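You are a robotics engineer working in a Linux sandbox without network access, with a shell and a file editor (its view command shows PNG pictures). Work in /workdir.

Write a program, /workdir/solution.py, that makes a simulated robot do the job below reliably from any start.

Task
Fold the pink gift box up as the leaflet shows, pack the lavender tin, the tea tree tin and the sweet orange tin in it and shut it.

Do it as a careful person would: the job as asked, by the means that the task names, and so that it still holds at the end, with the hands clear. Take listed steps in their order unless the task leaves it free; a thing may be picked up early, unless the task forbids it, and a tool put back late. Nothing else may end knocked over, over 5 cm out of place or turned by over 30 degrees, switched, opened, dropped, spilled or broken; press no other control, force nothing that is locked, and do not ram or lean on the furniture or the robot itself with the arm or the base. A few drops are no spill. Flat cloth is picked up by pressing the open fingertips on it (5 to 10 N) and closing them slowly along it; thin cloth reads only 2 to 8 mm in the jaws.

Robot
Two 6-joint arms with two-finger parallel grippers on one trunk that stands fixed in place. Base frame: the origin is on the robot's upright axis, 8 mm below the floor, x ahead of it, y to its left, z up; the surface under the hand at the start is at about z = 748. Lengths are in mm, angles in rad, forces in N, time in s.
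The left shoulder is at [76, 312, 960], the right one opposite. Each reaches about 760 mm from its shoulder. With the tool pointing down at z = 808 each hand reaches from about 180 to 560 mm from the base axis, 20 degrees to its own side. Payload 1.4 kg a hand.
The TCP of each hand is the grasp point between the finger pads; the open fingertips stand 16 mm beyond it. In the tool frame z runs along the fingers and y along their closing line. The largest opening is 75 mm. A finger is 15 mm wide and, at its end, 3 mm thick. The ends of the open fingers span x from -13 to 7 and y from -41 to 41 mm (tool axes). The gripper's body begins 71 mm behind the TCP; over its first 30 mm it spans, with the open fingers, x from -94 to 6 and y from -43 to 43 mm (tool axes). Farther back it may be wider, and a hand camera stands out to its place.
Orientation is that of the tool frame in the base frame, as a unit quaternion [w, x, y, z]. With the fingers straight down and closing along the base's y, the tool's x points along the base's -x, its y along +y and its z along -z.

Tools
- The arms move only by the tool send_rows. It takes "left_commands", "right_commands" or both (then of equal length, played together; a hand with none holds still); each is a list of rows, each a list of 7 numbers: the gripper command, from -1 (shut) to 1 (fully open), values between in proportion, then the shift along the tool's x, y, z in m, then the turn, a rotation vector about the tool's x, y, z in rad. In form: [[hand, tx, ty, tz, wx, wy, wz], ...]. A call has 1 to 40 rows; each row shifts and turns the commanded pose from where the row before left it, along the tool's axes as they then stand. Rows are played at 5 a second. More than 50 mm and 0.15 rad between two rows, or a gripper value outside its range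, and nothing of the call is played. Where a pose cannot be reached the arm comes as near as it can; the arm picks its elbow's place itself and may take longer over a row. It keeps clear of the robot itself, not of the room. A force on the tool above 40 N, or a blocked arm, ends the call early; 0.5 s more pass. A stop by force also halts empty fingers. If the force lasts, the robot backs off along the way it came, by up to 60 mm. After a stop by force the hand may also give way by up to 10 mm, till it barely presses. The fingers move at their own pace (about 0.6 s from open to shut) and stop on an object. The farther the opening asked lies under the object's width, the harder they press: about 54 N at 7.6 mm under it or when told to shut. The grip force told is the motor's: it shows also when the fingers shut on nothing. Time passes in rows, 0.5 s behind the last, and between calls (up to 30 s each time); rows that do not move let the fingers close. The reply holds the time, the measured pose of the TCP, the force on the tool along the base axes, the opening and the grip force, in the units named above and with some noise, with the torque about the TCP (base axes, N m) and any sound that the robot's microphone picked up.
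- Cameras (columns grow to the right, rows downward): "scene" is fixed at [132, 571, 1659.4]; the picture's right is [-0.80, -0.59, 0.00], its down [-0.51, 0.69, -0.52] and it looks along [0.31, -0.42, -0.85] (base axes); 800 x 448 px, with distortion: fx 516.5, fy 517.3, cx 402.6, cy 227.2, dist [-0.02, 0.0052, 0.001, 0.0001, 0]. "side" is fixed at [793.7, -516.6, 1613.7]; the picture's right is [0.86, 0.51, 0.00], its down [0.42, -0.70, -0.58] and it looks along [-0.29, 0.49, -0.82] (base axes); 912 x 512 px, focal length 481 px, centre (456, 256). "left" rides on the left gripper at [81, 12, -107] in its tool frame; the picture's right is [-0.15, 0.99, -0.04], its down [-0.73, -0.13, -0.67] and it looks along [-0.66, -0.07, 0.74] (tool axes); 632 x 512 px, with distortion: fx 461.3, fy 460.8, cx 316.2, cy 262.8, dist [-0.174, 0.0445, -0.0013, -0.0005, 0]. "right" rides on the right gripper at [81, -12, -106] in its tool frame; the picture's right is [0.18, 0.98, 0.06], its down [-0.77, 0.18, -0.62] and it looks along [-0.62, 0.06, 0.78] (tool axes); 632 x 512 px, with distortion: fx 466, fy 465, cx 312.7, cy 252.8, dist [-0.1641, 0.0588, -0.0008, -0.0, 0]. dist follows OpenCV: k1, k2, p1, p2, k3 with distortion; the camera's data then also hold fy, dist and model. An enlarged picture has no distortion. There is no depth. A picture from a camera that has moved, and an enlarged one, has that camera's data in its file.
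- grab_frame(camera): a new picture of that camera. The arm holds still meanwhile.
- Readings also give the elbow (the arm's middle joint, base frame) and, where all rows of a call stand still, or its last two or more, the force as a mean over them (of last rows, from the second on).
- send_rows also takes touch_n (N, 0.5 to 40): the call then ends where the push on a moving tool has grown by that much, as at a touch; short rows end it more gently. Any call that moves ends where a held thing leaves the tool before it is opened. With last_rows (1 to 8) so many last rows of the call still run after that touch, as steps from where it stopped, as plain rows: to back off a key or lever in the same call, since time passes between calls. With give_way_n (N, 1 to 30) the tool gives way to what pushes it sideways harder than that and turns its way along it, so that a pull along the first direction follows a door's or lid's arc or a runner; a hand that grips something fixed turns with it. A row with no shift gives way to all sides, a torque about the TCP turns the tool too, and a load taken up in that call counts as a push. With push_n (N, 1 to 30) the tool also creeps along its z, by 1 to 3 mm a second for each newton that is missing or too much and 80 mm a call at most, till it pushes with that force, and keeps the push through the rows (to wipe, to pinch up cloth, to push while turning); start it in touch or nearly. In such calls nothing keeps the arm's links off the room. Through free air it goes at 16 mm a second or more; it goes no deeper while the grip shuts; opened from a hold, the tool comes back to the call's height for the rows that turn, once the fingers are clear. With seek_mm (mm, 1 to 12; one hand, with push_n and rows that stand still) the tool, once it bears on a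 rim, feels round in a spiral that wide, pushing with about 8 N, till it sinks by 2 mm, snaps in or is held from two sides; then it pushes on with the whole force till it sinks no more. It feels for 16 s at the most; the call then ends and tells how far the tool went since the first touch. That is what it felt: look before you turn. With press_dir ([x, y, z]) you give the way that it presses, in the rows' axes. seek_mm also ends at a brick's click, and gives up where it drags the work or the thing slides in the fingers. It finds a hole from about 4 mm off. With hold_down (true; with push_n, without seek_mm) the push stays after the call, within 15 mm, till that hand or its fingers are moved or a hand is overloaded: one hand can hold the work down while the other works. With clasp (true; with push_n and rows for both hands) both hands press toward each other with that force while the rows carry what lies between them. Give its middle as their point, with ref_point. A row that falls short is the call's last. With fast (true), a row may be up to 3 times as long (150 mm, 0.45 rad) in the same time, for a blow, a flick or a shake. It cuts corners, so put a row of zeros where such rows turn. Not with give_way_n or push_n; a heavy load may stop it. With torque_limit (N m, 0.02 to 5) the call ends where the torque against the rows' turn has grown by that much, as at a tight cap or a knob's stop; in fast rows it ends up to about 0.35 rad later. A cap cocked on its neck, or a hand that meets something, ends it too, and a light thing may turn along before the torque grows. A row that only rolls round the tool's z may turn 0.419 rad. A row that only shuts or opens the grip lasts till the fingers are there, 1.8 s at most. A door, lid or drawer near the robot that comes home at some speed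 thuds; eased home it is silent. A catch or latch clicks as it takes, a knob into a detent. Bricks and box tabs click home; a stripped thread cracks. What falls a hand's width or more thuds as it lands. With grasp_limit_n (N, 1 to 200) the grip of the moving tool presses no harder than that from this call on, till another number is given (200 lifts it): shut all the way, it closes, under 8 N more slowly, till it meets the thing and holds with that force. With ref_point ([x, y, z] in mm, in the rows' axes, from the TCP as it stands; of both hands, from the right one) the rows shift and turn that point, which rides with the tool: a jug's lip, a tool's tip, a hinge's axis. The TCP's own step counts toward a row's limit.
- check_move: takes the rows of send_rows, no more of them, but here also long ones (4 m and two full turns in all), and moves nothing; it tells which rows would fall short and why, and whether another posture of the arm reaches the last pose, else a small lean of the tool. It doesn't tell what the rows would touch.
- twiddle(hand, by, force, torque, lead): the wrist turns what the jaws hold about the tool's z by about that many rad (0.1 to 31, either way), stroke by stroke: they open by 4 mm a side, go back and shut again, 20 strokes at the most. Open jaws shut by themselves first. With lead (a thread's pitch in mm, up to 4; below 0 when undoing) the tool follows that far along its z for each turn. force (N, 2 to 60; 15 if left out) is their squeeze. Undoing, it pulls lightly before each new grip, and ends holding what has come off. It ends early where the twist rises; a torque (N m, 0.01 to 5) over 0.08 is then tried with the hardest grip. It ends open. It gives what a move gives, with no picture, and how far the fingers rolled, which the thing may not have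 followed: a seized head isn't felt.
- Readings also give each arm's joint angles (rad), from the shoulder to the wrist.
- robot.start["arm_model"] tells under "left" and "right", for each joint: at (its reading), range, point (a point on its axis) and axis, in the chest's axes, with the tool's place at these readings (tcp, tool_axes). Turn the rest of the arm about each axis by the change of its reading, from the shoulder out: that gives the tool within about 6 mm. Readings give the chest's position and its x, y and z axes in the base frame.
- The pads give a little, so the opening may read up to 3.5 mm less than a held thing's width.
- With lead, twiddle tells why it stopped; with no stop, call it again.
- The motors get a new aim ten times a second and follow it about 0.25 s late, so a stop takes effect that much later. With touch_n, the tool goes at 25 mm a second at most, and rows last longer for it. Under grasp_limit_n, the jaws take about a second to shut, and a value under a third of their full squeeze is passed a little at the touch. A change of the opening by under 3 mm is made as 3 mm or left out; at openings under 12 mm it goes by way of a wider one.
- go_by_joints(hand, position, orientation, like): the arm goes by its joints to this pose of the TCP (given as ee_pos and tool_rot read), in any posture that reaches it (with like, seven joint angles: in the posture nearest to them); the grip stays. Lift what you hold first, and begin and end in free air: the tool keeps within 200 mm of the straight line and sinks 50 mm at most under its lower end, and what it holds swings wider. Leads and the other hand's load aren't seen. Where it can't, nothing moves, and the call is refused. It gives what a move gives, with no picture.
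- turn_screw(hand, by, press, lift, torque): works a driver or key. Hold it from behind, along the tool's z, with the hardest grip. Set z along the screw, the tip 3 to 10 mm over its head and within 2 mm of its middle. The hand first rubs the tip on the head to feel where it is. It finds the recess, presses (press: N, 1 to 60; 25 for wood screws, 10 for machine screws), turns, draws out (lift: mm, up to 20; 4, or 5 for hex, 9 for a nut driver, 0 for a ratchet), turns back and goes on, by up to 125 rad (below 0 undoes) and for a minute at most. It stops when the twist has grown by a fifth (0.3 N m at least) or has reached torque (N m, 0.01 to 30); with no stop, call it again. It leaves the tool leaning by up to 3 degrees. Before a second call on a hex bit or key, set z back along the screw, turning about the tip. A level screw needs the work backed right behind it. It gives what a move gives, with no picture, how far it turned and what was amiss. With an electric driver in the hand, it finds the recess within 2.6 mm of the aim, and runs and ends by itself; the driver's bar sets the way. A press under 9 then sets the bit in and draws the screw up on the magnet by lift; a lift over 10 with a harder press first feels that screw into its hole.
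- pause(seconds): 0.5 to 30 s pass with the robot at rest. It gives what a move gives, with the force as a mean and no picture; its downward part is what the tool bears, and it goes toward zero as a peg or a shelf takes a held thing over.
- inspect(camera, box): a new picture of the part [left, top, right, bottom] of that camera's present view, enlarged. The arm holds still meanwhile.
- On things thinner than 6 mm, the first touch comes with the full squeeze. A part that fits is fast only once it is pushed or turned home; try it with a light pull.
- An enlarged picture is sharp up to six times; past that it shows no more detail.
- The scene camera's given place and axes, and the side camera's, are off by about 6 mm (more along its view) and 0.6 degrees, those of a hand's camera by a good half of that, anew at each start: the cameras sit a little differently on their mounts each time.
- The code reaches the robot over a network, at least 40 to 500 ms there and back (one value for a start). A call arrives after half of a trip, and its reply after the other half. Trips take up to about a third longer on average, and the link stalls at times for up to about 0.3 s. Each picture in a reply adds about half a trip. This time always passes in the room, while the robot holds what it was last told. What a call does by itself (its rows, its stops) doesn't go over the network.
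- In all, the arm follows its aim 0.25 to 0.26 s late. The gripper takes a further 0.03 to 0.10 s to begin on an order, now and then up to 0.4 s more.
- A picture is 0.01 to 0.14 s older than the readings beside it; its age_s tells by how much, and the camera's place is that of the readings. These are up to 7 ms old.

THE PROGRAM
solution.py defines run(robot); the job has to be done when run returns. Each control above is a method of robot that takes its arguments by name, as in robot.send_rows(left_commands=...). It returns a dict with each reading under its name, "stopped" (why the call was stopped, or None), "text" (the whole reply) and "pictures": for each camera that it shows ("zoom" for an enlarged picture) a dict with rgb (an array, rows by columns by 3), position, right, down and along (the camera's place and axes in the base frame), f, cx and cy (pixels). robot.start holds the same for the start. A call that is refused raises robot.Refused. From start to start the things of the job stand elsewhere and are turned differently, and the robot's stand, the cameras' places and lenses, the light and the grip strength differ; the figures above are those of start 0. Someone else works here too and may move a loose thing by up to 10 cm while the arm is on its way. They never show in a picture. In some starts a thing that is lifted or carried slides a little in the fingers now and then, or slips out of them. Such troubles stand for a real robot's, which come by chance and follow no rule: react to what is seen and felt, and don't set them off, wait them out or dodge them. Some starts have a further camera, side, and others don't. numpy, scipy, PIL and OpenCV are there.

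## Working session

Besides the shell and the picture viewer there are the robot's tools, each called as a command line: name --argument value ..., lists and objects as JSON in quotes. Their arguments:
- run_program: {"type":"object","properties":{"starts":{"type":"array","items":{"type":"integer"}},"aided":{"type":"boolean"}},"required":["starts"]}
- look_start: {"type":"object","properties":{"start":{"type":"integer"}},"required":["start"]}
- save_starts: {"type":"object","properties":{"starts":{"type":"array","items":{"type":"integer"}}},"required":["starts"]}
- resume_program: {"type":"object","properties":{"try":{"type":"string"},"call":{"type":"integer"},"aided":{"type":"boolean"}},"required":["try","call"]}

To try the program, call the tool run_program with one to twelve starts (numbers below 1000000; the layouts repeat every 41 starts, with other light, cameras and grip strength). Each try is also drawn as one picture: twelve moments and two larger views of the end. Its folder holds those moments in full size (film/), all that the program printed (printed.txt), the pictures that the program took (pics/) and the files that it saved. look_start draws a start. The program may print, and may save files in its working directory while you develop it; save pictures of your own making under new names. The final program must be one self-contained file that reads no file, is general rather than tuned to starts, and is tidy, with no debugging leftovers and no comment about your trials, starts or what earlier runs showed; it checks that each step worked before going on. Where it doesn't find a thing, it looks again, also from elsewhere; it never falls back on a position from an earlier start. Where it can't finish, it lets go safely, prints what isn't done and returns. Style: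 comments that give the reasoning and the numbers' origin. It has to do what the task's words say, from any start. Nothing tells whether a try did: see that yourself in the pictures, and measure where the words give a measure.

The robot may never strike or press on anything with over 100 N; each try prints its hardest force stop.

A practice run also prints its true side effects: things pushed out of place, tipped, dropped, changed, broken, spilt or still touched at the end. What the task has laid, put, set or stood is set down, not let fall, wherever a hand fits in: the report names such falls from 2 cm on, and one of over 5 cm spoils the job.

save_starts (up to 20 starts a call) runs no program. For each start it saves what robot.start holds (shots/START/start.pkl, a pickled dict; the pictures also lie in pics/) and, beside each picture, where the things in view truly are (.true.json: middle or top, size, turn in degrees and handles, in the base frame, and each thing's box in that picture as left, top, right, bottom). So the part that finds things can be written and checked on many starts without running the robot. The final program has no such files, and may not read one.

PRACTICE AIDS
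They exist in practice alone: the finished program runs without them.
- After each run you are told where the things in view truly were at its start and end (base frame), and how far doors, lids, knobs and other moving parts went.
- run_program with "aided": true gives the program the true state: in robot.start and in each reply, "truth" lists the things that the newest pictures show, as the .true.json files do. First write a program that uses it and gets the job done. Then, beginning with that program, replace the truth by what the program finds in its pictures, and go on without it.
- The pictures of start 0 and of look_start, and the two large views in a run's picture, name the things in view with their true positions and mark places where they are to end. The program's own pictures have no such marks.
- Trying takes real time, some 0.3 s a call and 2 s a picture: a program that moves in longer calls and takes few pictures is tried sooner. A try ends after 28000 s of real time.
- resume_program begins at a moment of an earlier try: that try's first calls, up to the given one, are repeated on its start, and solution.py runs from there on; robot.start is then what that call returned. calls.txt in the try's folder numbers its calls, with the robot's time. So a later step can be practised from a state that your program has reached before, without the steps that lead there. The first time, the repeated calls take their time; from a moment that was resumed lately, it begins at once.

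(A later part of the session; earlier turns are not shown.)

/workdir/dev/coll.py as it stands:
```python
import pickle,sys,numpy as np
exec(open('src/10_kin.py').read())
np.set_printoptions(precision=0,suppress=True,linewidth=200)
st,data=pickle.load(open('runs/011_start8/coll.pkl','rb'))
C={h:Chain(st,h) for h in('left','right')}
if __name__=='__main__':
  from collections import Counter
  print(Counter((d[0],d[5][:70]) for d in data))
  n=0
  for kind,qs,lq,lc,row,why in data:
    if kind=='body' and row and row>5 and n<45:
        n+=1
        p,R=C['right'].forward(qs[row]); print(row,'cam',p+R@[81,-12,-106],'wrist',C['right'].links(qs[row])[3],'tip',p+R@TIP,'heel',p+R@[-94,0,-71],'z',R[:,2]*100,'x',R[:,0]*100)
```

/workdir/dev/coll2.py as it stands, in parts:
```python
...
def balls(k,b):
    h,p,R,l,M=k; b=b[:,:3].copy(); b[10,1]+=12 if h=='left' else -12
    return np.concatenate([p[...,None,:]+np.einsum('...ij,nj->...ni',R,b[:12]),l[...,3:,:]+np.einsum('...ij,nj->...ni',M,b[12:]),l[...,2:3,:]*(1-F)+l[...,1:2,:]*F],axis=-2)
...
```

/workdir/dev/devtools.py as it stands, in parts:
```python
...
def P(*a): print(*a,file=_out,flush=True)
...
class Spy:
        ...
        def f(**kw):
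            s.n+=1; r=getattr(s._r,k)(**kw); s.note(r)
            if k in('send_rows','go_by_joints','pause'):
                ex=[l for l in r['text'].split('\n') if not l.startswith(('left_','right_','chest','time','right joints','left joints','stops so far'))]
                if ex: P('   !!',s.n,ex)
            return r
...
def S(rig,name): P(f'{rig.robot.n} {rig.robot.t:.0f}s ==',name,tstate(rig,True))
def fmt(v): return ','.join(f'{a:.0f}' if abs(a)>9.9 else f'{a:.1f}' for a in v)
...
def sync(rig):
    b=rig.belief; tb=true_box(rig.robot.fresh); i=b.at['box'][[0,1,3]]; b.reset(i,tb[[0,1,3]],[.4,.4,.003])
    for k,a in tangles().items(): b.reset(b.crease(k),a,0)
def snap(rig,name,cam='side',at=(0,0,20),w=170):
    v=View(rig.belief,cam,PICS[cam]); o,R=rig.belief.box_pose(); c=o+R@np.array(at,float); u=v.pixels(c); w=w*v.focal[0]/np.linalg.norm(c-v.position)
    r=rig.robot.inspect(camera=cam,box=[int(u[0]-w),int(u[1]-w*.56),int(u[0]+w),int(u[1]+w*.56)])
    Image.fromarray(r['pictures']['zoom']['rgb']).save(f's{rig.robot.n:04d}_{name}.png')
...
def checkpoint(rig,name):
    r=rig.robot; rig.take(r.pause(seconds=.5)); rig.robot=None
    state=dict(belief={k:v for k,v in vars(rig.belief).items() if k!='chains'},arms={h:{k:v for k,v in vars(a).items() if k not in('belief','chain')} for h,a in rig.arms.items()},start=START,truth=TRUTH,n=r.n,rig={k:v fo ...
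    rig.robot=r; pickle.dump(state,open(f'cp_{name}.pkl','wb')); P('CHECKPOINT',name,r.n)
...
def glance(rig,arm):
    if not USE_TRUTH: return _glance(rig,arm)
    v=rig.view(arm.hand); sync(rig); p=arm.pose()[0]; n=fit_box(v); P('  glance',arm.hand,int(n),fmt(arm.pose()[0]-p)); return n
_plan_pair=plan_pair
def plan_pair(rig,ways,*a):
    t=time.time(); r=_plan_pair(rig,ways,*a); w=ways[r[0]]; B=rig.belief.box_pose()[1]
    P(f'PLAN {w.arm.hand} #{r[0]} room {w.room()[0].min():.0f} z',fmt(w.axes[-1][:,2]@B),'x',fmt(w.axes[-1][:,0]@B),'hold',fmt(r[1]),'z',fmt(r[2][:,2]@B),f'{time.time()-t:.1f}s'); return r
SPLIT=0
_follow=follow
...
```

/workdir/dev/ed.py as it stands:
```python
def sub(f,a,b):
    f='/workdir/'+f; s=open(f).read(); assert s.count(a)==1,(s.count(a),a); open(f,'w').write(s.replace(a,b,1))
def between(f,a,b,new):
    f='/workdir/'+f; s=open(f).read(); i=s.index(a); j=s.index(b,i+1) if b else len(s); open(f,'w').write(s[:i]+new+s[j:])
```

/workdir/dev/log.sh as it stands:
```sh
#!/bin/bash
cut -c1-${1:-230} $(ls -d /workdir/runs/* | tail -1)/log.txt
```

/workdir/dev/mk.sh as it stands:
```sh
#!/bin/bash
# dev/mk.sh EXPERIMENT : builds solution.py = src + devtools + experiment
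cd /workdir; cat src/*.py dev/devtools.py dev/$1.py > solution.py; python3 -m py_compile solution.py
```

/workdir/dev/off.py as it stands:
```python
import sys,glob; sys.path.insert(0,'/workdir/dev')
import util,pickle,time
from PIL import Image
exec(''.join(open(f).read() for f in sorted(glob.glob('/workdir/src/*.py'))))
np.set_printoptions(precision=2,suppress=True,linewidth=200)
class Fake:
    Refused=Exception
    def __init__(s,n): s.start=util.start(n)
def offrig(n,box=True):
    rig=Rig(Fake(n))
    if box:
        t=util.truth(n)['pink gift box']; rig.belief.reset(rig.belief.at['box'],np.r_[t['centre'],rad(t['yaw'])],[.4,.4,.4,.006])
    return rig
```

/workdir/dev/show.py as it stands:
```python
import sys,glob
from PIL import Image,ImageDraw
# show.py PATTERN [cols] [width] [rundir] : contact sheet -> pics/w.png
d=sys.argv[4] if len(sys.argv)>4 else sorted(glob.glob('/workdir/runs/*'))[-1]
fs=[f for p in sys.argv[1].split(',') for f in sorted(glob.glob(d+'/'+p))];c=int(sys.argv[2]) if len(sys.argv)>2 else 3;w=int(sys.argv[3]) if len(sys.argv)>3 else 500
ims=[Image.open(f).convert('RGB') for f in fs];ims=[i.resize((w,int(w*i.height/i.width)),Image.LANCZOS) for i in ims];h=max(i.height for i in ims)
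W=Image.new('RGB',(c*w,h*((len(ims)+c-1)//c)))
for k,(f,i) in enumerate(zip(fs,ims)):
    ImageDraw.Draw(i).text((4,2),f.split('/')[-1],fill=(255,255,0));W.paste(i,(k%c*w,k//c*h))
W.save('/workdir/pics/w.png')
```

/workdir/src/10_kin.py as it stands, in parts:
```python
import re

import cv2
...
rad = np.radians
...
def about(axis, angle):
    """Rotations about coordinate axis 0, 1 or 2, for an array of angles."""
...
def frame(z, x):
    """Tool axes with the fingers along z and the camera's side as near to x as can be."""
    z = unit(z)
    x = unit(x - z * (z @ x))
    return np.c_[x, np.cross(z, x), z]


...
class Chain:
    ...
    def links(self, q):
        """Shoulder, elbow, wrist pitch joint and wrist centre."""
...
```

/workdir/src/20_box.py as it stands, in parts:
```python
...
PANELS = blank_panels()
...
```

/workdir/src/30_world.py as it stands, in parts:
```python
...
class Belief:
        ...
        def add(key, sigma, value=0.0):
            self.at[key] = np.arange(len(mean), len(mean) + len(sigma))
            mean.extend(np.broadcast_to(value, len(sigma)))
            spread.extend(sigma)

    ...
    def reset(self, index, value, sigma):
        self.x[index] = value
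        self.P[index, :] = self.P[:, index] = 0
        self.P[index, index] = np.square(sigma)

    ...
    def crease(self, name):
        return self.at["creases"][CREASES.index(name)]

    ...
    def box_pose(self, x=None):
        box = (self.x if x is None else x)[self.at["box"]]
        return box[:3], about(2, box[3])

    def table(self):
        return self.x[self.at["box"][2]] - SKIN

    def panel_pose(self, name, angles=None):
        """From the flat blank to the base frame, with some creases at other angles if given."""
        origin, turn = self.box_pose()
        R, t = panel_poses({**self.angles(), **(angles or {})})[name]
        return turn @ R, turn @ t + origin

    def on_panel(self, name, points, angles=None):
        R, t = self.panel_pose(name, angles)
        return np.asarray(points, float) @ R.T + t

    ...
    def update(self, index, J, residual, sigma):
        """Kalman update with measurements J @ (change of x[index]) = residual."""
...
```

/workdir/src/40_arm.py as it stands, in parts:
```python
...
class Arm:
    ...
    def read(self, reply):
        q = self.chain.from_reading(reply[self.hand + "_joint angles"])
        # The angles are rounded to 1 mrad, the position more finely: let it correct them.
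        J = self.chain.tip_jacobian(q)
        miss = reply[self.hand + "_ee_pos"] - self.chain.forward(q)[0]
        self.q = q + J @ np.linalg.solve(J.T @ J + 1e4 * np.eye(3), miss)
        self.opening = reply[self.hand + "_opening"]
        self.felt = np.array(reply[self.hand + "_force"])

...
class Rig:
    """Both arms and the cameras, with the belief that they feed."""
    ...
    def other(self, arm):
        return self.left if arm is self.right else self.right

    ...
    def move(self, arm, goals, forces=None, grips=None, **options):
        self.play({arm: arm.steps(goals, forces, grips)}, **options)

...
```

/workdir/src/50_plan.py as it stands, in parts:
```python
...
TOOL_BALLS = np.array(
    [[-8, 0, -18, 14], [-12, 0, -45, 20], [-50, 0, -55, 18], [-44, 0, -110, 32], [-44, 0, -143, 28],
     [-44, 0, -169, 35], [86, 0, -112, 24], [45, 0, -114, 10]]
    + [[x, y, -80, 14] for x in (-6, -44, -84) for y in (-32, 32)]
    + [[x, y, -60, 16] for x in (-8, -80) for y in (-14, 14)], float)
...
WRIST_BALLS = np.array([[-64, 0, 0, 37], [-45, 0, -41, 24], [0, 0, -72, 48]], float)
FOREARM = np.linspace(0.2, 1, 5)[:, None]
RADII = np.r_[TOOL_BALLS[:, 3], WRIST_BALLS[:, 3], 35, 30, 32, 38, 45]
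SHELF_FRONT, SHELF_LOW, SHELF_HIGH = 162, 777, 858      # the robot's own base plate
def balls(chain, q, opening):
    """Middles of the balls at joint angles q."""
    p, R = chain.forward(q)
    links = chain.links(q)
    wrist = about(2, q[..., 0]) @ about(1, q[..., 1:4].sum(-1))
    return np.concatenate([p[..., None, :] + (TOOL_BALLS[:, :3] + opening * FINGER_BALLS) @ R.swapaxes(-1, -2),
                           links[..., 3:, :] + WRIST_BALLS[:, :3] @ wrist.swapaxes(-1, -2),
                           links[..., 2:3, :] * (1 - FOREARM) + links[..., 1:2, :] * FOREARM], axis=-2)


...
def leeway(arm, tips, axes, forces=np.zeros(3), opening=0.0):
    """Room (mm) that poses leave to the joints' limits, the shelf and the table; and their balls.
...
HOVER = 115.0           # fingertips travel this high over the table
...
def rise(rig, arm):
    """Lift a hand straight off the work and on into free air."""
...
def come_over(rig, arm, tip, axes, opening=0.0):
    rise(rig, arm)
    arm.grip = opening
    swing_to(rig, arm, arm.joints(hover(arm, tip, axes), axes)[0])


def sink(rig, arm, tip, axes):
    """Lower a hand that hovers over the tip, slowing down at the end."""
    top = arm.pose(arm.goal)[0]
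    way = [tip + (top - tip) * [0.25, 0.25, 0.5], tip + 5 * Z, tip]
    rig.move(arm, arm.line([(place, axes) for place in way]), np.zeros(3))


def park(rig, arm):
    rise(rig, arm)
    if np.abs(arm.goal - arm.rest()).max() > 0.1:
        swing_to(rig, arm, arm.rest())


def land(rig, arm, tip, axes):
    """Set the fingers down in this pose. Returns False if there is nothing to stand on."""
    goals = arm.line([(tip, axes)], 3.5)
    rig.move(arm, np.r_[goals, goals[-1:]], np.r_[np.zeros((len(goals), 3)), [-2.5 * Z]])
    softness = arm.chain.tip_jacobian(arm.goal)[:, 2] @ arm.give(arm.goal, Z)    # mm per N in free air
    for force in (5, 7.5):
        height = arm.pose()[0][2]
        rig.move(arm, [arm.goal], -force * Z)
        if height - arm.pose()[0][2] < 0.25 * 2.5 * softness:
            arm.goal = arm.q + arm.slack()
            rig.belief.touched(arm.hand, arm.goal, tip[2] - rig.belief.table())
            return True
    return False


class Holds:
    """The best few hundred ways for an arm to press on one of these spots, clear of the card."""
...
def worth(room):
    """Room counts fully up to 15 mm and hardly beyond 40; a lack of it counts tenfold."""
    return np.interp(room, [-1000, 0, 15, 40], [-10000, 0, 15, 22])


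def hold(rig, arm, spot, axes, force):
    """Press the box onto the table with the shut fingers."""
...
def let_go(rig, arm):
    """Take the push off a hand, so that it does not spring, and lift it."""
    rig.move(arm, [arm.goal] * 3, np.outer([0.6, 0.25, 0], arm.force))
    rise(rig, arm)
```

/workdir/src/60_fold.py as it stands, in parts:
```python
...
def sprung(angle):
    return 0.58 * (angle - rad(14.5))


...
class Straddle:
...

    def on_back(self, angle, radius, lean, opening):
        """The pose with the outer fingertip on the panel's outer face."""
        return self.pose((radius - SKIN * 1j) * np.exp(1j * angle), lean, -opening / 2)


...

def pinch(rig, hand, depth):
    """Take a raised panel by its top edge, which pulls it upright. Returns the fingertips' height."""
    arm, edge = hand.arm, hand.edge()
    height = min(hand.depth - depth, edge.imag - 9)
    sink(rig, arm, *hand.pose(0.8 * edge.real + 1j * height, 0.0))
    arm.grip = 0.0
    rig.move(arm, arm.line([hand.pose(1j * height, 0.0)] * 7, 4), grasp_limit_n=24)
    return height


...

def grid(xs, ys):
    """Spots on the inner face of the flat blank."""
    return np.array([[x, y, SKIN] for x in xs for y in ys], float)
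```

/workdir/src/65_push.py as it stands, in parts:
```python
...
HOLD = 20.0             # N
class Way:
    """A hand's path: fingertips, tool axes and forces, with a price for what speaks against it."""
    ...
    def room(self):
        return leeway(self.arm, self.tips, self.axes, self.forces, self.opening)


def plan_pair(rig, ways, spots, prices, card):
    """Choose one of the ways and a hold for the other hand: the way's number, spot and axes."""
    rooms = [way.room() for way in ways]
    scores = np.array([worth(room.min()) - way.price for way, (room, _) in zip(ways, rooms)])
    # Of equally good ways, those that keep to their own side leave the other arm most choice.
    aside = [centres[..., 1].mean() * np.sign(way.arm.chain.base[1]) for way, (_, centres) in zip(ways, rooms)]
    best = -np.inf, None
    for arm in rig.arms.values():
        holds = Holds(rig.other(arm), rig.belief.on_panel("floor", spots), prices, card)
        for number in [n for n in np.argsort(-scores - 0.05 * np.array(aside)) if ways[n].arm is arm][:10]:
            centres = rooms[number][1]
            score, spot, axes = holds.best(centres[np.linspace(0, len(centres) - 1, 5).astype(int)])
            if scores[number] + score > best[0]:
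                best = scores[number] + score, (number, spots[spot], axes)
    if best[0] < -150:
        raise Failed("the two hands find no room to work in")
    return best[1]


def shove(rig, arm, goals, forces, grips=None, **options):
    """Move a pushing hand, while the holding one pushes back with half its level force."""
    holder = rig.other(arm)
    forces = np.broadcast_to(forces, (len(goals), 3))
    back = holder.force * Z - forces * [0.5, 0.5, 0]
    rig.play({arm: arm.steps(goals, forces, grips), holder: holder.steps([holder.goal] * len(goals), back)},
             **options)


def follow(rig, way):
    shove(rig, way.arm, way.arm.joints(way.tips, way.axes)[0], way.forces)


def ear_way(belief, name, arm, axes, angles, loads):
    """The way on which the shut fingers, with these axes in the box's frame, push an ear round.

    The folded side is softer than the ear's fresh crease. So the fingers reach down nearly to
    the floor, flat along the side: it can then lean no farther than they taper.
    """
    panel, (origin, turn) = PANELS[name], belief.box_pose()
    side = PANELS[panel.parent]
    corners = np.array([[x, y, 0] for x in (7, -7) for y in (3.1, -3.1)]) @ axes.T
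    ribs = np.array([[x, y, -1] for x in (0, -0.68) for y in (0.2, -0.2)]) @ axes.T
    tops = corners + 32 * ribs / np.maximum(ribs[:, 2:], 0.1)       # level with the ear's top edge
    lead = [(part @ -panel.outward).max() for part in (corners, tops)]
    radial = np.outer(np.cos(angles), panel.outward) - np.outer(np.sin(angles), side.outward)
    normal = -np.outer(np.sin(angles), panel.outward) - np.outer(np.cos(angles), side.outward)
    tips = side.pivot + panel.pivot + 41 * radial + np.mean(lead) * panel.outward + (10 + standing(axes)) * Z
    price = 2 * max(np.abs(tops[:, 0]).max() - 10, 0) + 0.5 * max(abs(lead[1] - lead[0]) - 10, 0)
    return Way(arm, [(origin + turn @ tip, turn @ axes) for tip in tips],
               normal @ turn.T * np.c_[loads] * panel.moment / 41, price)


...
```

resume_program --try "043_start3" --call 190 --aided true

```text
start 3: the program ran to its end; ended at 359 s after 128 calls; force stops 0; side effects: none; picture: runs/044_start3/film.png
truly, at the start (base frame, mm): pink gift box middle [377.0, -166.0, 751.0], turned 171.0 degrees; lavender tin middle [368.0, 188.0, 763.0], turned 4.0 degrees; pink gift box inside top [376.0, -168.0, 752.0], turned 171.0 degrees; tea tree tin middle [371.0, 263.0, 763.0], turned -170.0 degrees; sweet orange tin middle [359.0, 119.0, 763.0], turned 153.0 degrees; tin tray middle [370.0, 193.0, 755.0], turned -16.0 degrees; pink gift box right side middle [258.0, -147.0, 751.0], turned to 0.0 degrees (shut 90.0, open 0.0); pink gift box right front ear middle [272.0, -61.0, 751.0], turned to -0.0 degrees (shut 90.0, open 0.0); pink gift box front wall middle [390.0, -81.0, 751.0], turned to -0.0 degrees (shut 90.0, open 0.0); pink gift box wall top middle [395.0, -54.0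, 751.0], turned to -0.0 degrees (shut 90.0, open 0.0); pink gift box inner wall middle [399.0, -28.0, 751.0], turned to -0.0 degrees (shut 90.0, open 0.0); pink gift box right back ear middle [244.0, -231.0, 751.0], turned to 0.0 degrees (shut 90.0, open 0.0); pink gift box back wall middle [363.0, -251.0, 751.0], turned to -0.0 degrees (shut 90.0, open 0.0); pink gift box left side middle [496.0, -185.0, 751.0], turned to 0.0 degrees (shut 90.0, open 0.0); pink gift box left front ear middle [510.0, -99.0, 751.0], turned to -0.0 degrees (shut 90.0, open 0.0); pink gift box right lid wing middle [241.0, -315.0, 751.0], turned to 0.0 degrees (shut 90.0, open 0.0)
truly, at the end (base frame, mm): pink gift box middle [375.0, -162.0, 751.0], turned 169.0 degrees; lavender tin middle [368.0, 188.0, 763.0], turned 4.0 degrees; pink gift box inside top [375.0, -163.0, 753.0], turned 169.0 degrees; tea tree tin middle [371.0, 263.0, 763.0], turned -170.0 degrees; sweet orange tin middle [359.0, 119.0, 763.0], turned 153.0 degrees; pink gift box lid flap middle [329.0, -399.0, 751.0], turned to 0.0 degrees (shut 90.0, open 0.0); pink gift box lid middle [344.0, -325.0, 751.0], turned to 0.8 degrees (shut 90.0, open 0.0); pink gift box right lid wing middle [236.0, -307.0, 751.0], turned to 0.0 degrees (shut 90.0, open 0.0); pink gift box right back ear middle [262.0, -226.0, 776.0], turned to 1.7 degrees (shut 90.0, open 0.0); pink gift box left lid wing middle [451.0, -348.0, 751.0], turned to 0.1 degrees (shut 90.0, open 0.0); pink gift box back wall middle [359.0, -246.0, 751.0], turned to -1.1 degrees (shut 90.0, open 0.0); pink gift box left back ear middle [457.0, -264.0, 776.0], turned to 1.9 degrees (shut 90.0, open 0.0); tin tray middle [370.0, 193.0, 755.0], turned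 -16.0 degrees; pink gift box right side middle [277.0, -143.0, 775.0], turned to 82.8 degrees (shut 90.0, open 0.0); pink gift box left side middle [474.0, -180.0, 775.0], turned to 80.8 degrees (shut 90.0, open 0.0); pink gift box right front ear middle [295.0, -57.0, 775.0], turned to 1.9 degrees (shut 90.0, open 0.0)
truly, parts that move: pink gift box right side turns from 90 (shut) to 0 (open) degrees: 0 at the start, 0 to 148.4 on the way, 82.8 at the end; pink gift box right front ear turns from 90 (shut) to 0 (open) degrees: -0 at the start, -31 to 20.8 on the way, 1.9 at the end; pink gift box front wall turns from 90 (shut) to 0 (open) degrees: -0 at the start, -6.8 to 0.4 on the way, 0.3 at the end; pink gift box wall top turns from 90 (shut) to 0 (open) degrees: -0 at the start, -0.2 to 2.7 on the way, 0.2 at the end; pink gift box inner wall turns from 90 (shut) to 0 (open) degrees: -0 at the start, -0 to 2.2 on the way, 0.4 at the end; pink gift box right back ear turns from 90 (shut) to 0 (open) degrees: 0 at the start, -31 to 6.9 on the way, 1.7 at the end; pink gift box back wall turns from 90 (shut) to 0 (open) degrees: -0 at the start, -1.6 to 2 on the way, -1.1 at the end; pink gift box left side turns from 90 (shut) to 0 (open) degrees: 0 at the start, 0 to 147 on the way, 80.8 at the end
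```

```bash
cd /workdir && dev/log.sh 170 | grep -v "glance\|,-24 \|let_go\|hold l"
```

```text
PLAN left #112 room 47 z -0.0,0.5,-0.9 x -0.0,-0.9,-0.5 hold -25,30,1.4 z -0.1,-0.4,-0.9 0.4s
192 swing_to r -25,28,112 err 0.1,-1.9,-2.0 F 0.0,0.0,0.0 open 27.4 0.1 box=[369, -164, 751],171,t0 s+=82 s-=81 fe+=-11 fe-=-8 be+=-11 be-=-8
201 hold r -25,28,4.4 err -0.7,-0.6,0.3 F 0.0,0.0,-20 
208 follow l 110,-104,12 err 1.4,0.8,-1.1 F -0.3,-0.1,0.0 s+=84 fe+=0
210 follow l 87,-104,12 err 6.0,-0.0,-1.5 F -1.5,0.6,0.0 s+=96 fe+=20
212 follow l 84,-100,10 err 23,-14,-3.3 F -0.8,1.4,0.0 box=[369, -164, 753],171,t1 front=-5 top=2 inner=1 back=1 s+=106 fe+=21
214 follow l 87,-88,8.4 err 31,-30,-5.1 F 0.3,1.5,0.0 box=[369, -165, 753],171,t2 front=-7 top=3 inner=2 back=2 s+=110
216 follow l 97,-59,6.5 err 28,-25,-7.0 F 1.2,1.0,0.0 box=[369, -165, 753],172,t1 front=-5 top=2 s+=108 fe+=19
218 follow l 116,-33,4.2 err 21,-8.3,-9.3 F 2.4,0.1,0.0 box=[369, -165, 751],172,t0 front=0 top=0 inner=1 back=0 s+=92 fe+=4
220 follow l 95,-31,8.7 err 25,3.3,-4.8 F 0.5,0.4,0.0 box=[369, -165, 751],171,t0 s+=112 fe+=3
222 follow l 89,-63,14 err 32,13,0.7 F 0.0,0.0,0.0 box=[371, -164, 751],170,t0 s+=113
224 rise l 60,-74,112 err 3.6,1.7,-1.7 F 0.0,0.0,0.0 box=[372, -163, 751],170,t0 s+=83
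228 243s == front ear+ box=[372, -163, 751],170,t0 inner=1 s+=83 s-=81 fe+=3 fe-=-8 be+=-11 be-=-8
PLAN right #148 room 64 z -0.0,-0.3,-1.0 x 0.0,1.0,-0.3 hold 25,-140,1.4 z -0.2,0.3,-0.9 0.4s
237 land l 26,-140,1.6 err 0.7,-0.4,-1.2 F 0.0,0.0,-2.5 inner=0
248 follow r -119,-32,18 err -24,-4.1,6.3 F -3.1,0.1,0.0 box=[371, -164, 751],169,t0 fe-=2
250 follow r -84,-71,19 err -28,9.1,7.0 F 0.0,0.0,0.0 s-=126 fe-=1
252 rise r -62,-74,110 err -5.4,6.0,-3.5 F 0.0,0.0,0.0 box=[371, -163, 751],169,t0 front=-1 s-=81 fe-=2
256 276s == front ear- box=[372, -164, 751],169,t0 front=-1 s+=83 s-=81 fe+=3 fe-=2 be+=-11 be-=-8
PLAN right #148 room 16 z -0.0,-0.3,-1.0 x -0.0,1.0,-0.3 hold -25,-85,1.4 z -0.2,0.3,-0.9 0.4s
265 land l -24,-85,4.0 err 1.0,-0.3,-0.3 F 0.0,0.0,-2.5 front=0
276 follow r 117,43,7.0 err 22,14,-4.8 F 3.1,-0.1,0.0 box=[368, -155, 751],166,t0 back=-1 lid=1 s+=97 fe+=2 be+=5
278 follow r 89,80,8.2 err 32,-1.3,-3.7 F 0.0,0.0,0.0 box=[376, -161, 751],170,t0 s+=110 be+=7
280 rise r 56,77,112 err -0.7,-4.1,-1.5 F 0.0,0.0,0.0 box=[377, -161, 751],170,t0 back=-2 s+=83 be+=2
284 313s == back ear+ box=[377, -161, 751],170,t0 back=-2 lid=1 s+=83 s-=81 fe+=2 fe-=2 be+=2 be-=-8
PLAN right #148 room 63 z 0.0,-0.3,-1.0 x -0.0,1.0,-0.3 hold 25,-85,1.4 z -0.0,0.2,-1.0 0.3s
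293 land l 24,-88,2.0 err -1.0,-2.8,-0.7 F 0.0,0.0,-2.5 back=-1
304 follow r -123,28,18 err -28,-1.1,6.1 F -3.1,-0.1,0.0 back=0 lid=0 be-=2
306 follow r -85,66,22 err -28,-15,9.9 F 0.0,0.0,0.0 box=[376, -161, 751],169,t0 s-=117
308 rise r -57,78,111 err -0.5,-3.3,-2.4 F 0.0,0.0,0.0 box=[375, -162, 751],169,t0 back=-1 lid=1 s-=81 fe-=1
312 348s == back ear- box=[375, -162, 751],169,t0 back=-1 lid=1 s+=83 s-=81 fe+=2 fe-=1 be+=2 be-=2
CHECKPOINT ears 318
318 359s == end box=[375, -162, 751],169,t0 back=-1 lid=1 s+=83 s-=81 fe+=2 fe-=1 be+=2 be-=2
```

```bash
cd /workdir
python3 - <<'E'
import sys; sys.path.insert(0,'dev')
from ed import *
sub('src/40_arm.py','''        self.felt = np.array(reply[self.hand + "_force"])''','''        self.squeeze = reply[self.hand + "_grasp_force"]''')
between('src/60_fold.py',"    def on_back(self","\n\ndef pry","")
between('src/60_fold.py',"def pinch(rig","def grid(","")
sub('src/50_plan.py',"def land(rig, arm, tip, axes):",'''def shut(rig, arm, force):
    """Close the fingers, which is slow under a limit, until they press."""
    for _ in range(3):
        rig.move(arm, [arm.goal], None, 0.0, grasp_limit_n=force)
        if arm.squeeze > 0.4 * force or arm.opening < 1:
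            return


def land(rig, arm, tip, axes):''')
between('src/65_push.py',"def ear_way(",None,'''def ear_way(belief, name, arm, roll, pitch, angles):
    """The way of a hand that pinches an ear from above and turns it about its crease.

    The folded side is softer than the ear's fresh crease, so a mere push would only tip it.
    It is held a little outward, which lifts the ear's lower edge clear of the floor.
    """
    panel, side = PANELS[name], PANELS[PANELS[name].parent]
    spot = side.pivot + 31 * side.outward + panel.pivot + 46 * panel.outward
    axes = about(2, pitch) @ frame(-side.outward, roll * panel.outward)
    poses = [belief.panel_pose(name, {panel.parent: rad(87), name: angle}) for angle in angles]
    return Way(arm, [(R @ spot + t, R @ axes) for R, t in poses], np.zeros(3), 10 * abs(pitch))


def fold_ear(rig, name):
    belief = rig.belief
    now = belief.angles()[name]
    angles = np.linspace(now, rad(168), 19)
    choices, ways = [], []
    for choice in itertools.product(rig.arms.values(), (1, -1), rad([-24, -12, 0, 12, 24])):
        free = ear_way(belief, name, *choice, angles).room()[0] > 5
        first = np.argmax(free)         # wide jaws catch an ear that is up to 25 degrees behind
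        last = first + np.argmin(np.r_[free[first:], False]) - 1
        if angles[first] < now + rad(25) and last > first + 4:
            choices.append((*choice, angles[first:last + 1]))
            ways.append(ear_way(belief, name, *choices[-1]))
            ways[-1].price += 30 * min(angles[-1] - angles[last], 0.3) + 10 * (angles[first] - angles[last])
    card = np.concatenate([belief.card()] + [belief.card([name], {name: angle}) for angle in angles[::6]])
    spots = grid((-25, 0, 25), (-140, -85, -30, 30, 85, 140))
    number, spot, axes = plan_pair(rig, ways, spots, 0.03 * np.abs(spots[:, 1] - PANELS[name].pivot[1]), card)
    arm, roll, pitch, angles = choices[number]
    park(rig, arm)
    hold(rig, rig.other(arm), spot, axes, HOLD)
    come_over(rig, arm, ways[number].tips[0], ways[number].axes[0], 32 + 80 * (angles[0] - now))
    glance(rig, arm)
    back = np.linspace(angles[-1], max(sprung(angles[-1]), angles[0]), 7)
    way = ear_way(belief, name, arm, roll, pitch, np.r_[angles, angles[-1], back])
    sink(rig, arm, way.tips[0], way.axes[0])
    shut(rig, arm, 15)
    follow(rig, way)
    rig.move(arm, [arm.goal], None, 22.0)
    belief.reset(belief.crease(name), back[-1], rad(10))
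    rise(rig, arm)
    let_go(rig, rig.other(arm))
''')
sub('src/10_kin.py',"import re\n","import itertools\nimport re\n")
E
cat > dev/e16.py <<'E'
RESUME='/workdir/runs/043_start3/cp_sides.pkl'
def experiment(rig):
    global SPLIT
    b=rig.belief; arm=rig.right
    QUIET.add('land'); SPLIT=4
    for name in('front ear+','front ear-','back ear+','back ear-'):
        fold_ear(rig,name); S(rig,name); sync(rig); SPLIT=19
    park(rig,rig.left); park(rig,arm); snap(rig,'end'); checkpoint(rig,'ears')
E
dev/mk.sh e16
```

```text
(no output)
```

resume_program --try "043_start3" --call 190 --aided true

```text
start 3: the program ran to its end; ended at 231 s after 17 calls; force stops 0; side effects: gift box inner is still touched; picture: runs/045_start3/film.png
truly, at the start (base frame, mm): pink gift box middle [377.0, -166.0, 751.0], turned 171.0 degrees; lavender tin middle [368.0, 188.0, 763.0], turned 4.0 degrees; pink gift box inside top [376.0, -168.0, 752.0], turned 171.0 degrees; tea tree tin middle [371.0, 263.0, 763.0], turned -170.0 degrees; sweet orange tin middle [359.0, 119.0, 763.0], turned 153.0 degrees; tin tray middle [370.0, 193.0, 755.0], turned -16.0 degrees; pink gift box right side middle [258.0, -147.0, 751.0], turned to 0.0 degrees (shut 90.0, open 0.0); pink gift box right front ear middle [272.0, -61.0, 751.0], turned to -0.0 degrees (shut 90.0, open 0.0); pink gift box front wall middle [390.0, -81.0, 751.0], turned to -0.0 degrees (shut 90.0, open 0.0); pink gift box wall top middle [395.0, -54.0, 751.0], turned to -0.0 degrees (shut 90.0, open 0.0); pink gift box inner wall middle [399.0, -28.0, 751.0], turned to -0.0 degrees (shut 90.0, open 0.0); pink gift box right back ear middle [244.0, -231.0, 751.0], turned to 0.0 degrees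 (shut 90.0, open 0.0); pink gift box back wall middle [363.0, -251.0, 751.0], turned to -0.0 degrees (shut 90.0, open 0.0); pink gift box left side middle [496.0, -185.0, 751.0], turned to 0.0 degrees (shut 90.0, open 0.0); pink gift box left front ear middle [510.0, -99.0, 751.0], turned to -0.0 degrees (shut 90.0, open 0.0); pink gift box right lid wing middle [241.0, -315.0, 751.0], turned to 0.0 degrees (shut 90.0, open 0.0)
truly, at the end (base frame, mm): pink gift box middle [369.0, -164.0, 751.0], turned 171.0 degrees; lavender tin middle [368.0, 188.0, 763.0], turned 4.0 degrees; pink gift box inside top [369.0, -166.0, 753.0], turned 171.0 degrees; tea tree tin middle [371.0, 263.0, 763.0], turned -170.0 degrees; sweet orange tin middle [359.0, 119.0, 763.0], turned 153.0 degrees; pink gift box inner wall middle [390.0, -26.0, 751.0], turned to 0.0 degrees (shut 90.0, open 0.0); pink gift box wall top middle [386.0, -53.0, 751.0], turned to -0.0 degrees (shut 90.0, open 0.0); pink gift box front wall middle [382.0, -80.0, 751.0], turned to -0.0 degrees (shut 90.0, open 0.0); pink gift box left front ear middle [485.0, -94.0, 774.0], turned to -7.8 degrees (shut 90.0, open 0.0); pink gift box right front ear middle [278.0, -63.0, 774.0], turned to -11.4 degrees (shut 90.0, open 0.0); pink gift box right side middle [270.0, -150.0, 775.0], turned to 82.1 degrees (shut 90.0, open 0.0); pink gift box left side middle [468.0, -179.0, 775.0], turned to 80.7 degrees (shut 90.0, open 0.0); pink gift box right back ear middle [252.0, -233.0, 774.0], turned to -11.4 degrees (shut 90.0, open 0.0); tin tray middle [370.0, 193.0, 755.0], turned -16.0 degrees; pink gift box back wall middle [356.0, -249.0, 751.0], turned to 0.0 degrees (shut 90.0, open 0.0); pink gift box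 left back ear middle [459.0, -264.0, 774.0], turned to -7.8 degrees (shut 90.0, open 0.0)
truly, parts that move: pink gift box right side turns from 90 (shut) to 0 (open) degrees: 0 at the start, 0 to 82.1 on the way, 82.1 at the end; pink gift box right front ear turns from 90 (shut) to 0 (open) degrees: -0 at the start, -11.4 to -0 on the way, -11.4 at the end; pink gift box front wall turns from 90 (shut) to 0 (open) degrees: -0 at the start, -0 to 0.1 on the way, -0 at the end; pink gift box wall top turns from 90 (shut) to 0 (open) degrees: -0 at the start, -0 to -0 on the way, -0 at the end; pink gift box inner wall turns from 90 (shut) to 0 (open) degrees: -0 at the start, -0 to -0 on the way, 0 at the end; pink gift box right back ear turns from 90 (shut) to 0 (open) degrees: 0 at the start, -11.4 to 0 on the way, -11.4 at the end; pink gift box back wall turns from 90 (shut) to 0 (open) degrees: -0 at the start, -0 to -0 on the way, 0 at the end; pink gift box left side turns from 90 (shut) to 0 (open) degrees: 0 at the start, 0 to 80.7 on the way, 80.7 at the end
```

```bash
cd /workdir && dev/log.sh 170 | grep -v "glance\|,-24 \|let_go\|hold l"
```

```text
PLAN right #7 room 10 z -0.1,0.0,-1.0 x 0.2,-1.0,-0.0 hold -25,-140,1.4 z 0.3,0.7,-0.7 0.2s
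192 swing_to r 22,231,229 err -0.5,-0.3,-1.1 F 0.0,0.0,0.0 box=[369, -164, 751],171,t0 s+=82 s-=81 fe+=-11 fe-=-8 be+=-11 be-=-8
   !! 205 ['the right forearm leant on something, up to 6 N']
c(rig); SPLIT=19
    ~~~~~~~~^^^^^^^^^^
  File "solution.py", line 1133, in fold_ear
    sink(rig, arm, way.tips[0], way.axes[0])
    ~~~~^^^^^^^^^^^^^^^^^^^^^^^^^^^^^^^^^^^^
  File "solution.py", line 864, in sink
    rig.move(arm, arm.line([(place, axes) for place in way]), np.zeros(3))
    ~~~~~~~~^^^^^^^^^^^^^^^^^^^^^^^^^^^^^^^^^^^^^^^^^^^^^^^^^^^^^^^^^^^^^^
  File "solution.py", line 721, in move
    self.play({arm: arm.steps(goals, forces, grips)}, **options)
    ~~~~~~~~~^^^^^^^^^^^^^^^^^^^^^^^^^^^^^^^^^^^^^^^^^^^^^^^^^^^
  File "solution.py", line 1189, in play
    try: _play(rig,moves,**kw)
         ~~~~~^^^^^^^^^^^^^^^^
  File "solution.py", line 701, in play
    raise Failed(verdict)
<run_path>.Failed: right hand would fall short: row 1, 2, 3, 4, 5, 6, 7 (row 1: the arm would meet the other arm; short by 13.0 mm and 0.017 rad; another posture of the a

207 230s == end box=[369, -164, 751],171,t0 s+=82 s-=81 fe+=-11 fe-=-8 be+=-11 be-=-8
```

```bash
cd /workdir && ls runs/045_start3/film && python3 dev/show.py 'film/11*' 1 800
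```

```text
00_208s.png
01_208s.png
02_219s.png
03_219s.png
04_219s.png
05_219s.png
06_230s.png
07_230s.png
08_230s.png
09_230s.png
10_231s.png
11_231s.png
```

View /workdir/pics/w.png

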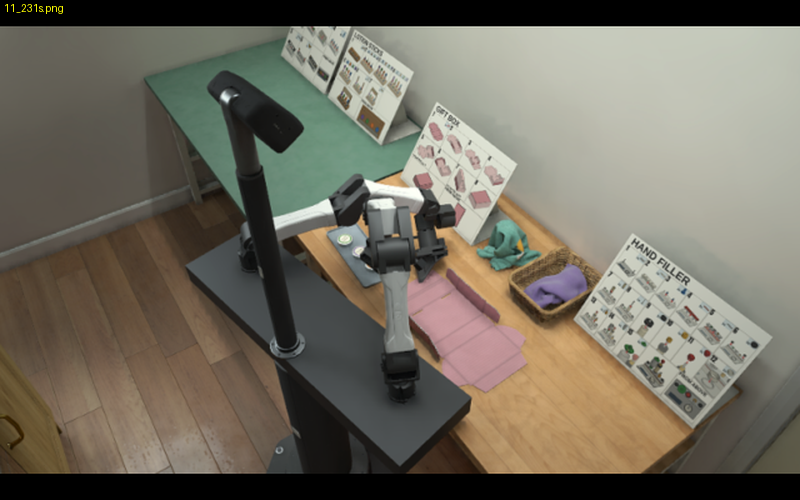

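```bash
cd /workdir && python3 - <<'E'
import sys; sys.path.insert(0,'dev')
from ed import *
between('src/65_push.py',"def plan_pair(","def shove(",'''def plan_pair(rig, ways, spots, prices, card):
    """Choose one of the ways and a hold for the other hand: score, the way's number, spot, axes."""
    rooms = [way.room() for way in ways]
    scores = np.array([worth(room.min()) - way.price for way, (room, _) in zip(ways, rooms)])
    best = -np.inf, None, None, None
    for arm in {way.arm for way in ways}:
        holds = Holds(rig.other(arm), rig.belief.on_panel("floor", spots), prices, card)
        for number in [n for n in np.argsort(-scores) if ways[n].arm is arm][:10]:
            way, centres = ways[number], rooms[number][1]
            if scores[number] + worth(np.inf) < best[0]:
                break
            ends = np.c_[way.tips[[0, -1], :2], [rig.belief.table() + HOVER] * 2]
            score, spot, axes = holds.best(np.r_[centres[np.linspace(0, len(centres) - 1, 6).astype(int)],
                                                 leeway(arm, ends, way.axes[[0, -1]])[1]])
            if scores[number] + score > best[0]:
                best = scores[number] + score, number, spots[spot], axes
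    return best


''')
sub('src/65_push.py',"""    spots = grid((-25, 0, 25), (-140, -85, -30, 30, 85, 140))
    number, spot, axes = plan_pair(rig, ways, spots, 0.03 * np.abs(spots[:, 1] - PANELS[name].pivot[1]), card)""","""    spots = grid((-70, -35, 0, 35, 70), (-145, -85, 0, 85, 150))
    score, number, spot, axes = plan_pair(rig, ways, spots, 0.02 * np.abs(spots[:, 0]), card)""")
between('dev/devtools.py',"def plan_pair(","SPLIT=0","""def plan_pair(rig,ways,*a):
    t=time.time(); sc,*r=_plan_pair(rig,ways,*a); w=ways[r[0]]; B=rig.belief.box_pose()[1]
    P(f'PLAN {sc:.0f} {w.arm.hand} #{r[0]} room {w.room()[0].min():.0f} price {w.price:.0f} z',fmt(w.axes[-1][:,2]@B),'x',fmt(w.axes[-1][:,0]@B),'hold',fmt(r[1]),'z',fmt(r[2][:,2]@B),f'{time.time()-t:.1f}s'); return sc,*r
""")
E
dev/mk.sh e16
```

```text
(no output)
```

resume_program --try "043_start3" --call 190 --aided true

```text
start 3: the program ran to its end; ended at 225 s after 14 calls; force stops 0; side effects: gift box inner is still touched; picture: runs/046_start3/film.png
truly, at the start (base frame, mm): pink gift box middle [377.0, -166.0, 751.0], turned 171.0 degrees; lavender tin middle [368.0, 188.0, 763.0], turned 4.0 degrees; pink gift box inside top [376.0, -168.0, 752.0], turned 171.0 degrees; tea tree tin middle [371.0, 263.0, 763.0], turned -170.0 degrees; sweet orange tin middle [359.0, 119.0, 763.0], turned 153.0 degrees; tin tray middle [370.0, 193.0, 755.0], turned -16.0 degrees; pink gift box right side middle [258.0, -147.0, 751.0], turned to 0.0 degrees (shut 90.0, open 0.0); pink gift box right front ear middle [272.0, -61.0, 751.0], turned to -0.0 degrees (shut 90.0, open 0.0); pink gift box front wall middle [390.0, -81.0, 751.0], turned to -0.0 degrees (shut 90.0, open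 0.0); pink gift box wall top middle [395.0, -54.0, 751.0], turned to -0.0 degrees (shut 90.0, open 0.0); pink gift box inner wall middle [399.0, -28.0, 751.0], turned to -0.0 degrees (shut 90.0, open 0.0); pink gift box right back ear middle [244.0, -231.0, 751.0], turned to 0.0 degrees (shut 90.0, open 0.0); pink gift box back wall middle [363.0, -251.0, 751.0], turned to -0.0 degrees (shut 90.0, open 0.0); pink gift box left side middle [496.0, -185.0, 751.0], turned to 0.0 degrees (shut 90.0, open 0.0); pink gift box left front ear middle [510.0, -99.0, 751.0], turned to -0.0 degrees (shut 90.0, open 0.0); pink gift box right lid wing middle [241.0, -315.0, 751.0], turned to 0.0 degrees (shut 90.0, open 0.0)
truly, at the end (base frame, mm): pink gift box middle [369.0, -164.0, 751.0], turned 171.0 degrees; lavender tin middle [368.0, 188.0, 763.0], turned 4.0 degrees; pink gift box inside top [369.0, -166.0, 753.0], turned 171.0 degrees; tea tree tin middle [371.0, 263.0, 763.0], turned -170.0 degrees; sweet orange tin middle [359.0, 119.0, 763.0], turned 153.0 degrees; pink gift box inner wall middle [390.0, -26.0, 751.0], turned to 0.0 degrees (shut 90.0, open 0.0); pink gift box wall top middle [386.0, -53.0, 751.0], turned to -0.0 degrees (shut 90.0, open 0.0); pink gift box front wall middle [382.0, -80.0, 751.0], turned to -0.0 degrees (shut 90.0, open 0.0); pink gift box left front ear middle [485.0, -94.0, 774.0], turned to -7.8 degrees (shut 90.0, open 0.0); pink gift box right front ear middle [278.0, -63.0, 774.0], turned to -11.4 degrees (shut 90.0, open 0.0); pink gift box left side middle [468.0, -179.0, 775.0], turned to 80.7 degrees (shut 90.0, open 0.0); pink gift box right side middle [270.0, -150.0, 775.0], turned to 82.1 degrees (shut 90.0, open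 0.0); tin tray middle [370.0, 193.0, 755.0], turned -16.0 degrees; pink gift box back wall middle [356.0, -249.0, 751.0], turned to 0.0 degrees (shut 90.0, open 0.0); pink gift box lid flap middle [333.0, -404.0, 751.0], turned to 0.0 degrees (shut 90.0, open 0.0); pink gift box lid middle [344.0, -329.0, 751.0], turned to -0.0 degrees (shut 90.0, open 0.0)
truly, parts that move: pink gift box right side turns from 90 (shut) to 0 (open) degrees: 0 at the start, 0 to 82.1 on the way, 82.1 at the end; pink gift box right front ear turns from 90 (shut) to 0 (open) degrees: -0 at the start, -11.4 to -0 on the way, -11.4 at the end; pink gift box front wall turns from 90 (shut) to 0 (open) degrees: -0 at the start, -0 to 0.1 on the way, -0 at the end; pink gift box wall top turns from 90 (shut) to 0 (open) degrees: -0 at the start, -0 to -0 on the way, -0 at the end; pink gift box inner wall turns from 90 (shut) to 0 (open) degrees: -0 at the start, -0 to -0 on the way, 0 at the end; pink gift box right back ear turns from 90 (shut) to 0 (open) degrees: 0 at the start, -11.4 to 0 on the way, -11.4 at the end; pink gift box back wall turns from 90 (shut) to 0 (open) degrees: -0 at the start, -0 to -0 on the way, 0 at the end; pink gift box left side turns from 90 (shut) to 0 (open) degrees: 0 at the start, 0 to 80.7 on the way, 80.7 at the end
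```

```bash
cd /workdir && dev/log.sh 170 | grep -v "glance\|,-24 \|let_go\|hold l"
```

```text
PLAN 54 right #7 room 10 price -31 z -0.1,0.0,-1.0 x 0.2,-1.0,-0.0 hold 0.0,-145,1.4 z 0.3,0.7,-0.7 0.3s
192 swing_to r 22,231,228 err -1.0,-0.9,-1.4 F 0.0,0.0,0.0 box=[369, -164, 751],171,t0 s+=82 s-=81 fe+=-11 fe-=-8 be+=-11 be-=-8
ine 857, in come_over
    swing_to(rig, arm, arm.joints(hover(arm, tip, axes), axes)[0])
    ~~~~~~~~^^^^^^^^^^^^^^^^^^^^^^^^^^^^^^^^^^^^^^^^^^^^^^^^^^^^^^
  File "solution.py", line 842, in swing_to
    rig.move(arm, arm.swing(stop), np.zeros(3))
    ~~~~~~~~^^^^^^^^^^^^^^^^^^^^^^^^^^^^^^^^^^^
  File "solution.py", line 721, in move
    self.play({arm: arm.steps(goals, forces, grips)}, **options)
    ~~~~~~~~~^^^^^^^^^^^^^^^^^^^^^^^^^^^^^^^^^^^^^^^^^^^^^^^^^^^
  File "solution.py", line 1189, in play
    try: _play(rig,moves,**kw)
         ~~~~~^^^^^^^^^^^^^^^^
  File "solution.py", line 701, in play
    raise Failed(verdict)
<run_path>.Failed: right hand would fall short: row 22, 23, 24 (row 22: the arm would meet the other arm; short by 7.0 mm and 0.035 rad; no clear posture reaches the last

204 225s == end box=[369, -164, 751],171,t0 s+=82 s-=81 fe+=-11 fe-=-8 be+=-11 be-=-8
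```

```bash
cd /workdir && cat >> dev/off.py <<'E'
def cprig(path):
    st=pickle.load(open(path,'rb')); f=Fake(0); f.start=st['start']; rig=Rig(f)
    vars(rig.belief).update(st['belief']); vars(rig).update(st['rig'])
    for h,a in rig.arms.items(): vars(a).update(st['arms'][h])
    return rig
E
cat > /tmp/t.py <<'E'
exec(open('/workdir/dev/off.py').read())
rig=cprig('/workdir/runs/043_start3/cp_sides.pkl'); b=rig.belief
START,V=pickle.load(open('/workdir/runs/045_start3/views.pkl','rb'))
q=V[-1]['q']; print({h:np.degrees(v) for h,v in q.items()})
L=balls(rig.left.chain,q['left'],0); R=balls(rig.right.chain,q['right'],40)
D=np.linalg.norm(L[:,None]-R,axis=2)-RADII[:,None]-RADII
for k in np.argsort(D.ravel())[:5]:
    i,j=divmod(k,len(RADII)); print(i,j,D[i,j],L[i],R[j])
print(rig.left.chain.links(q['left']),rig.right.chain.links(q['right']))
print(len(TOOL_BALLS))
E
python3 /tmp/t.py; cat dev/coll2.py
```

```text
{'left': array([-25.93,  80.67,  37.33,  67.02,  51.74,   7.1 ]), 'right': array([ 53.12,  22.97,  99.28,  56.19,   1.67, -39.19])}
24 18 59.35736656223298 [356.09 156.07 990.41] [ 316.91   42.65 1050.84]
25 18 61.1864708180141 [ 312.12  177.45 1002.82] [ 316.91   42.65 1050.84]
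23 18 74.84334560124248 [400.06 134.68 978.01] [ 316.91   42.65 1050.84]
24 12 81.17097994327864 [356.09 156.07 990.41] [312.31  33.05 964.23]
24 16 87.00442074084074 [356.09 156.07 990.41] [315.26  29.22 944.32]
[[  77.85  291.37  960.  ]
 [ 312.12  177.45 1002.82]
 [ 531.98   70.53  940.81]
 [ 526.18   73.36  867.09]] [[  71.89 -283.92  960.  ]
 [ 133.74 -201.49 1203.09]
 [ 277.31  -10.14 1123.07]
 [ 278.51   -8.53 1049.11]]
18
exec(open('dev/coll.py').read().split("if __name__")[0])
from scipy.optimize import least_squares
B=np.array([[0,0,5,8],[-5,0,-15,14],[-15,0,-45,25],[-60,0,-60,25],[-15,20,-85,25],[-15,-20,-85,25],[-72,20,-85,25],[-72,-20,-85,25],[-44,0,-120,32],[-44,0,-166,35],[81,0,-107,22],[40,0,-112,12],
 [-50,0,0,35],[-50,0,-50,35],[0,0,-74,35]],float)
F=np.array([.15,.3,.5,.75,1])[:,None]
def kin(h,q):
    p,R=C[h].forward(q); return h,p,R,C[h].links(q),about(2,q[...,0])@about(1,q[...,1:4].sum(-1))
def balls(k,b):
    h,p,R,l,M=k; b=b[:,:3].copy(); b[10,1]+=12 if h=='left' else -12
    return np.concatenate([p[...,None,:]+np.einsum('...ij,nj->...ni',R,b[:12]),l[...,3:,:]+np.einsum('...ij,nj->...ni',M,b[12:]),l[...,2:3,:]*(1-F)+l[...,1:2,:]*F],axis=-2)
A=[d for d in data if d[0]=='arm' and 'body' not in d[5] and (d[4] is None or d[4]>5)]; Bd=[d for d in data if d[0]=='body' and (d[4] is None or d[4]>5)]
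def pick(d): r=d[4] or 39; return d[1][[max(5,r-8),max(5,r-4),r-1,min(r,38)]]
ka=kin('right',np.array([pick(d) for d in A])); kl=kin('left',np.array([d[2] for d in A])); kb=kin('right',np.array([pick(d) for d in Bd]))
hit=np.array([d[4] is not None for d in A+Bd]); x0=np.r_[B.ravel(),30,30,35,35,45,160,840,780]
def res(x):
    b=x[:B.size].reshape(-1,4); r=np.r_[b[:,3],x[B.size:-3]]
    g=(np.linalg.norm(balls(ka,b)[:,:,:,None]-balls(kl,b)[:,None,None],axis=-1)-r[:,None]-r).min((2,3)); p=balls(kb,b)
    g=np.r_[g,(np.hypot(np.maximum(p[...,0]-x[-3],0),np.maximum(np.maximum(p[...,2]-x[-2],x[-1]-p[...,2]),0))-r).min(2)]
    return np.r_[np.minimum(g[:,:3].min(1),0)+np.maximum(g[:,3],0)*hit,.15*(x-x0)]
best=None
for sg in(1,-1):
    x0[48]=x0[52]=50*sg
    s=least_squares(res,x0,loss='soft_l1',f_scale=4,max_nfev=60); r=res(s.x)[:len(hit)]
    print(s.cost,s.x[:B.size].reshape(-1,4).round().tolist(),s.x[B.size:]); print(np.percentile(r[:len(A)],[0,2,10,50,90,98,100]),np.percentile(r[len(A):],[0,2,10,50,90,98,100]))
```

```bash
cd /workdir && python3 - <<'E'
import sys; sys.path.insert(0,'dev')
from ed import *
sub('src/50_plan.py','''FOREARM = np.linspace(0.2, 1, 5)[:, None]
RADII = np.r_[TOOL_BALLS[:, 3], WRIST_BALLS[:, 3], 35, 30, 32, 38, 45]''','''FOREARM_BALLS = np.array([[0, 0, 0, 45], [-50, 0, 45, 45], [-60, 0, 95, 36], [-60, 0, 145, 31],
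                          [-60, 0, 195, 35]], float)
RADII = np.r_[TOOL_BALLS, WRIST_BALLS, FOREARM_BALLS][:, 3]''')
sub('src/50_plan.py','''    wrist = about(2, q[..., 0]) @ about(1, q[..., 1:4].sum(-1))
''','''    fore, wrist = (about(2, q[..., 0]) @ about(1, q[..., 1:last].sum(-1)) for last in (3, 4))
''')
sub('src/50_plan.py',"links[..., 2:3, :] * (1 - FOREARM) + links[..., 1:2, :] * FOREARM]","links[..., 1:2, :] + FOREARM_BALLS[:, :3] @ fore.swapaxes(-1, -2)]")
E
python3 /tmp/t.py; cat dev/coll.py | cut -c1-250; grep -l "check_move" dev/e*.py
```

```text
{'left': array([-25.93,  80.67,  37.33,  67.02,  51.74,   7.1 ]), 'right': array([ 53.12,  22.97,  99.28,  56.19,   1.67, -39.19])}
22 18 39.7317887906198 [ 368.96  149.81 1025.85] [ 316.91   42.65 1050.84]
21 18 61.1864708180141 [ 312.12  177.45 1002.82] [ 316.91   42.65 1050.84]
23 18 61.70240692175503 [ 412.88  128.45 1011.21] [ 316.91   42.65 1050.84]
22 19 84.58067747224158 [ 368.96  149.81 1025.85] [ 304.84   26.56 1091.31]
22 12 84.65727106435722 [ 368.96  149.81 1025.85] [312.31  33.05 964.23]
[[  77.85  291.37  960.  ]
 [ 312.12  177.45 1002.82]
 [ 531.98   70.53  940.81]
 [ 526.18   73.36  867.09]] [[  71.89 -283.92  960.  ]
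 [ 133.74 -201.49 1203.09]
 [ 277.31  -10.14 1123.07]
 [ 278.51   -8.53 1049.11]]
18
import pickle,sys,numpy as np
exec(open('src/10_kin.py').read())
np.set_printoptions(precision=0,suppress=True,linewidth=200)
st,data=pickle.load(open('runs/011_start8/coll.pkl','rb'))
C={h:Chain(st,h) for h in('left','right')}
if __name__=='__main__':
  from collections import Counter
  print(Counter((d[0],d[5][:70]) for d in data))
  n=0
  for kind,qs,lq,lc,row,why in data:
    if kind=='body' and row and row>5 and n<45:
        n+=1
        p,R=C['right'].forward(qs[row]); print(row,'cam',p+R@[81,-12,-106],'wrist',C['right'].links(qs[row])[3],'tip',p+R@TIP,'heel',p+R@[-94,0,-71],'z',R[:,2]*100,'x',R[:,0]*100)
dev/e2.py
```

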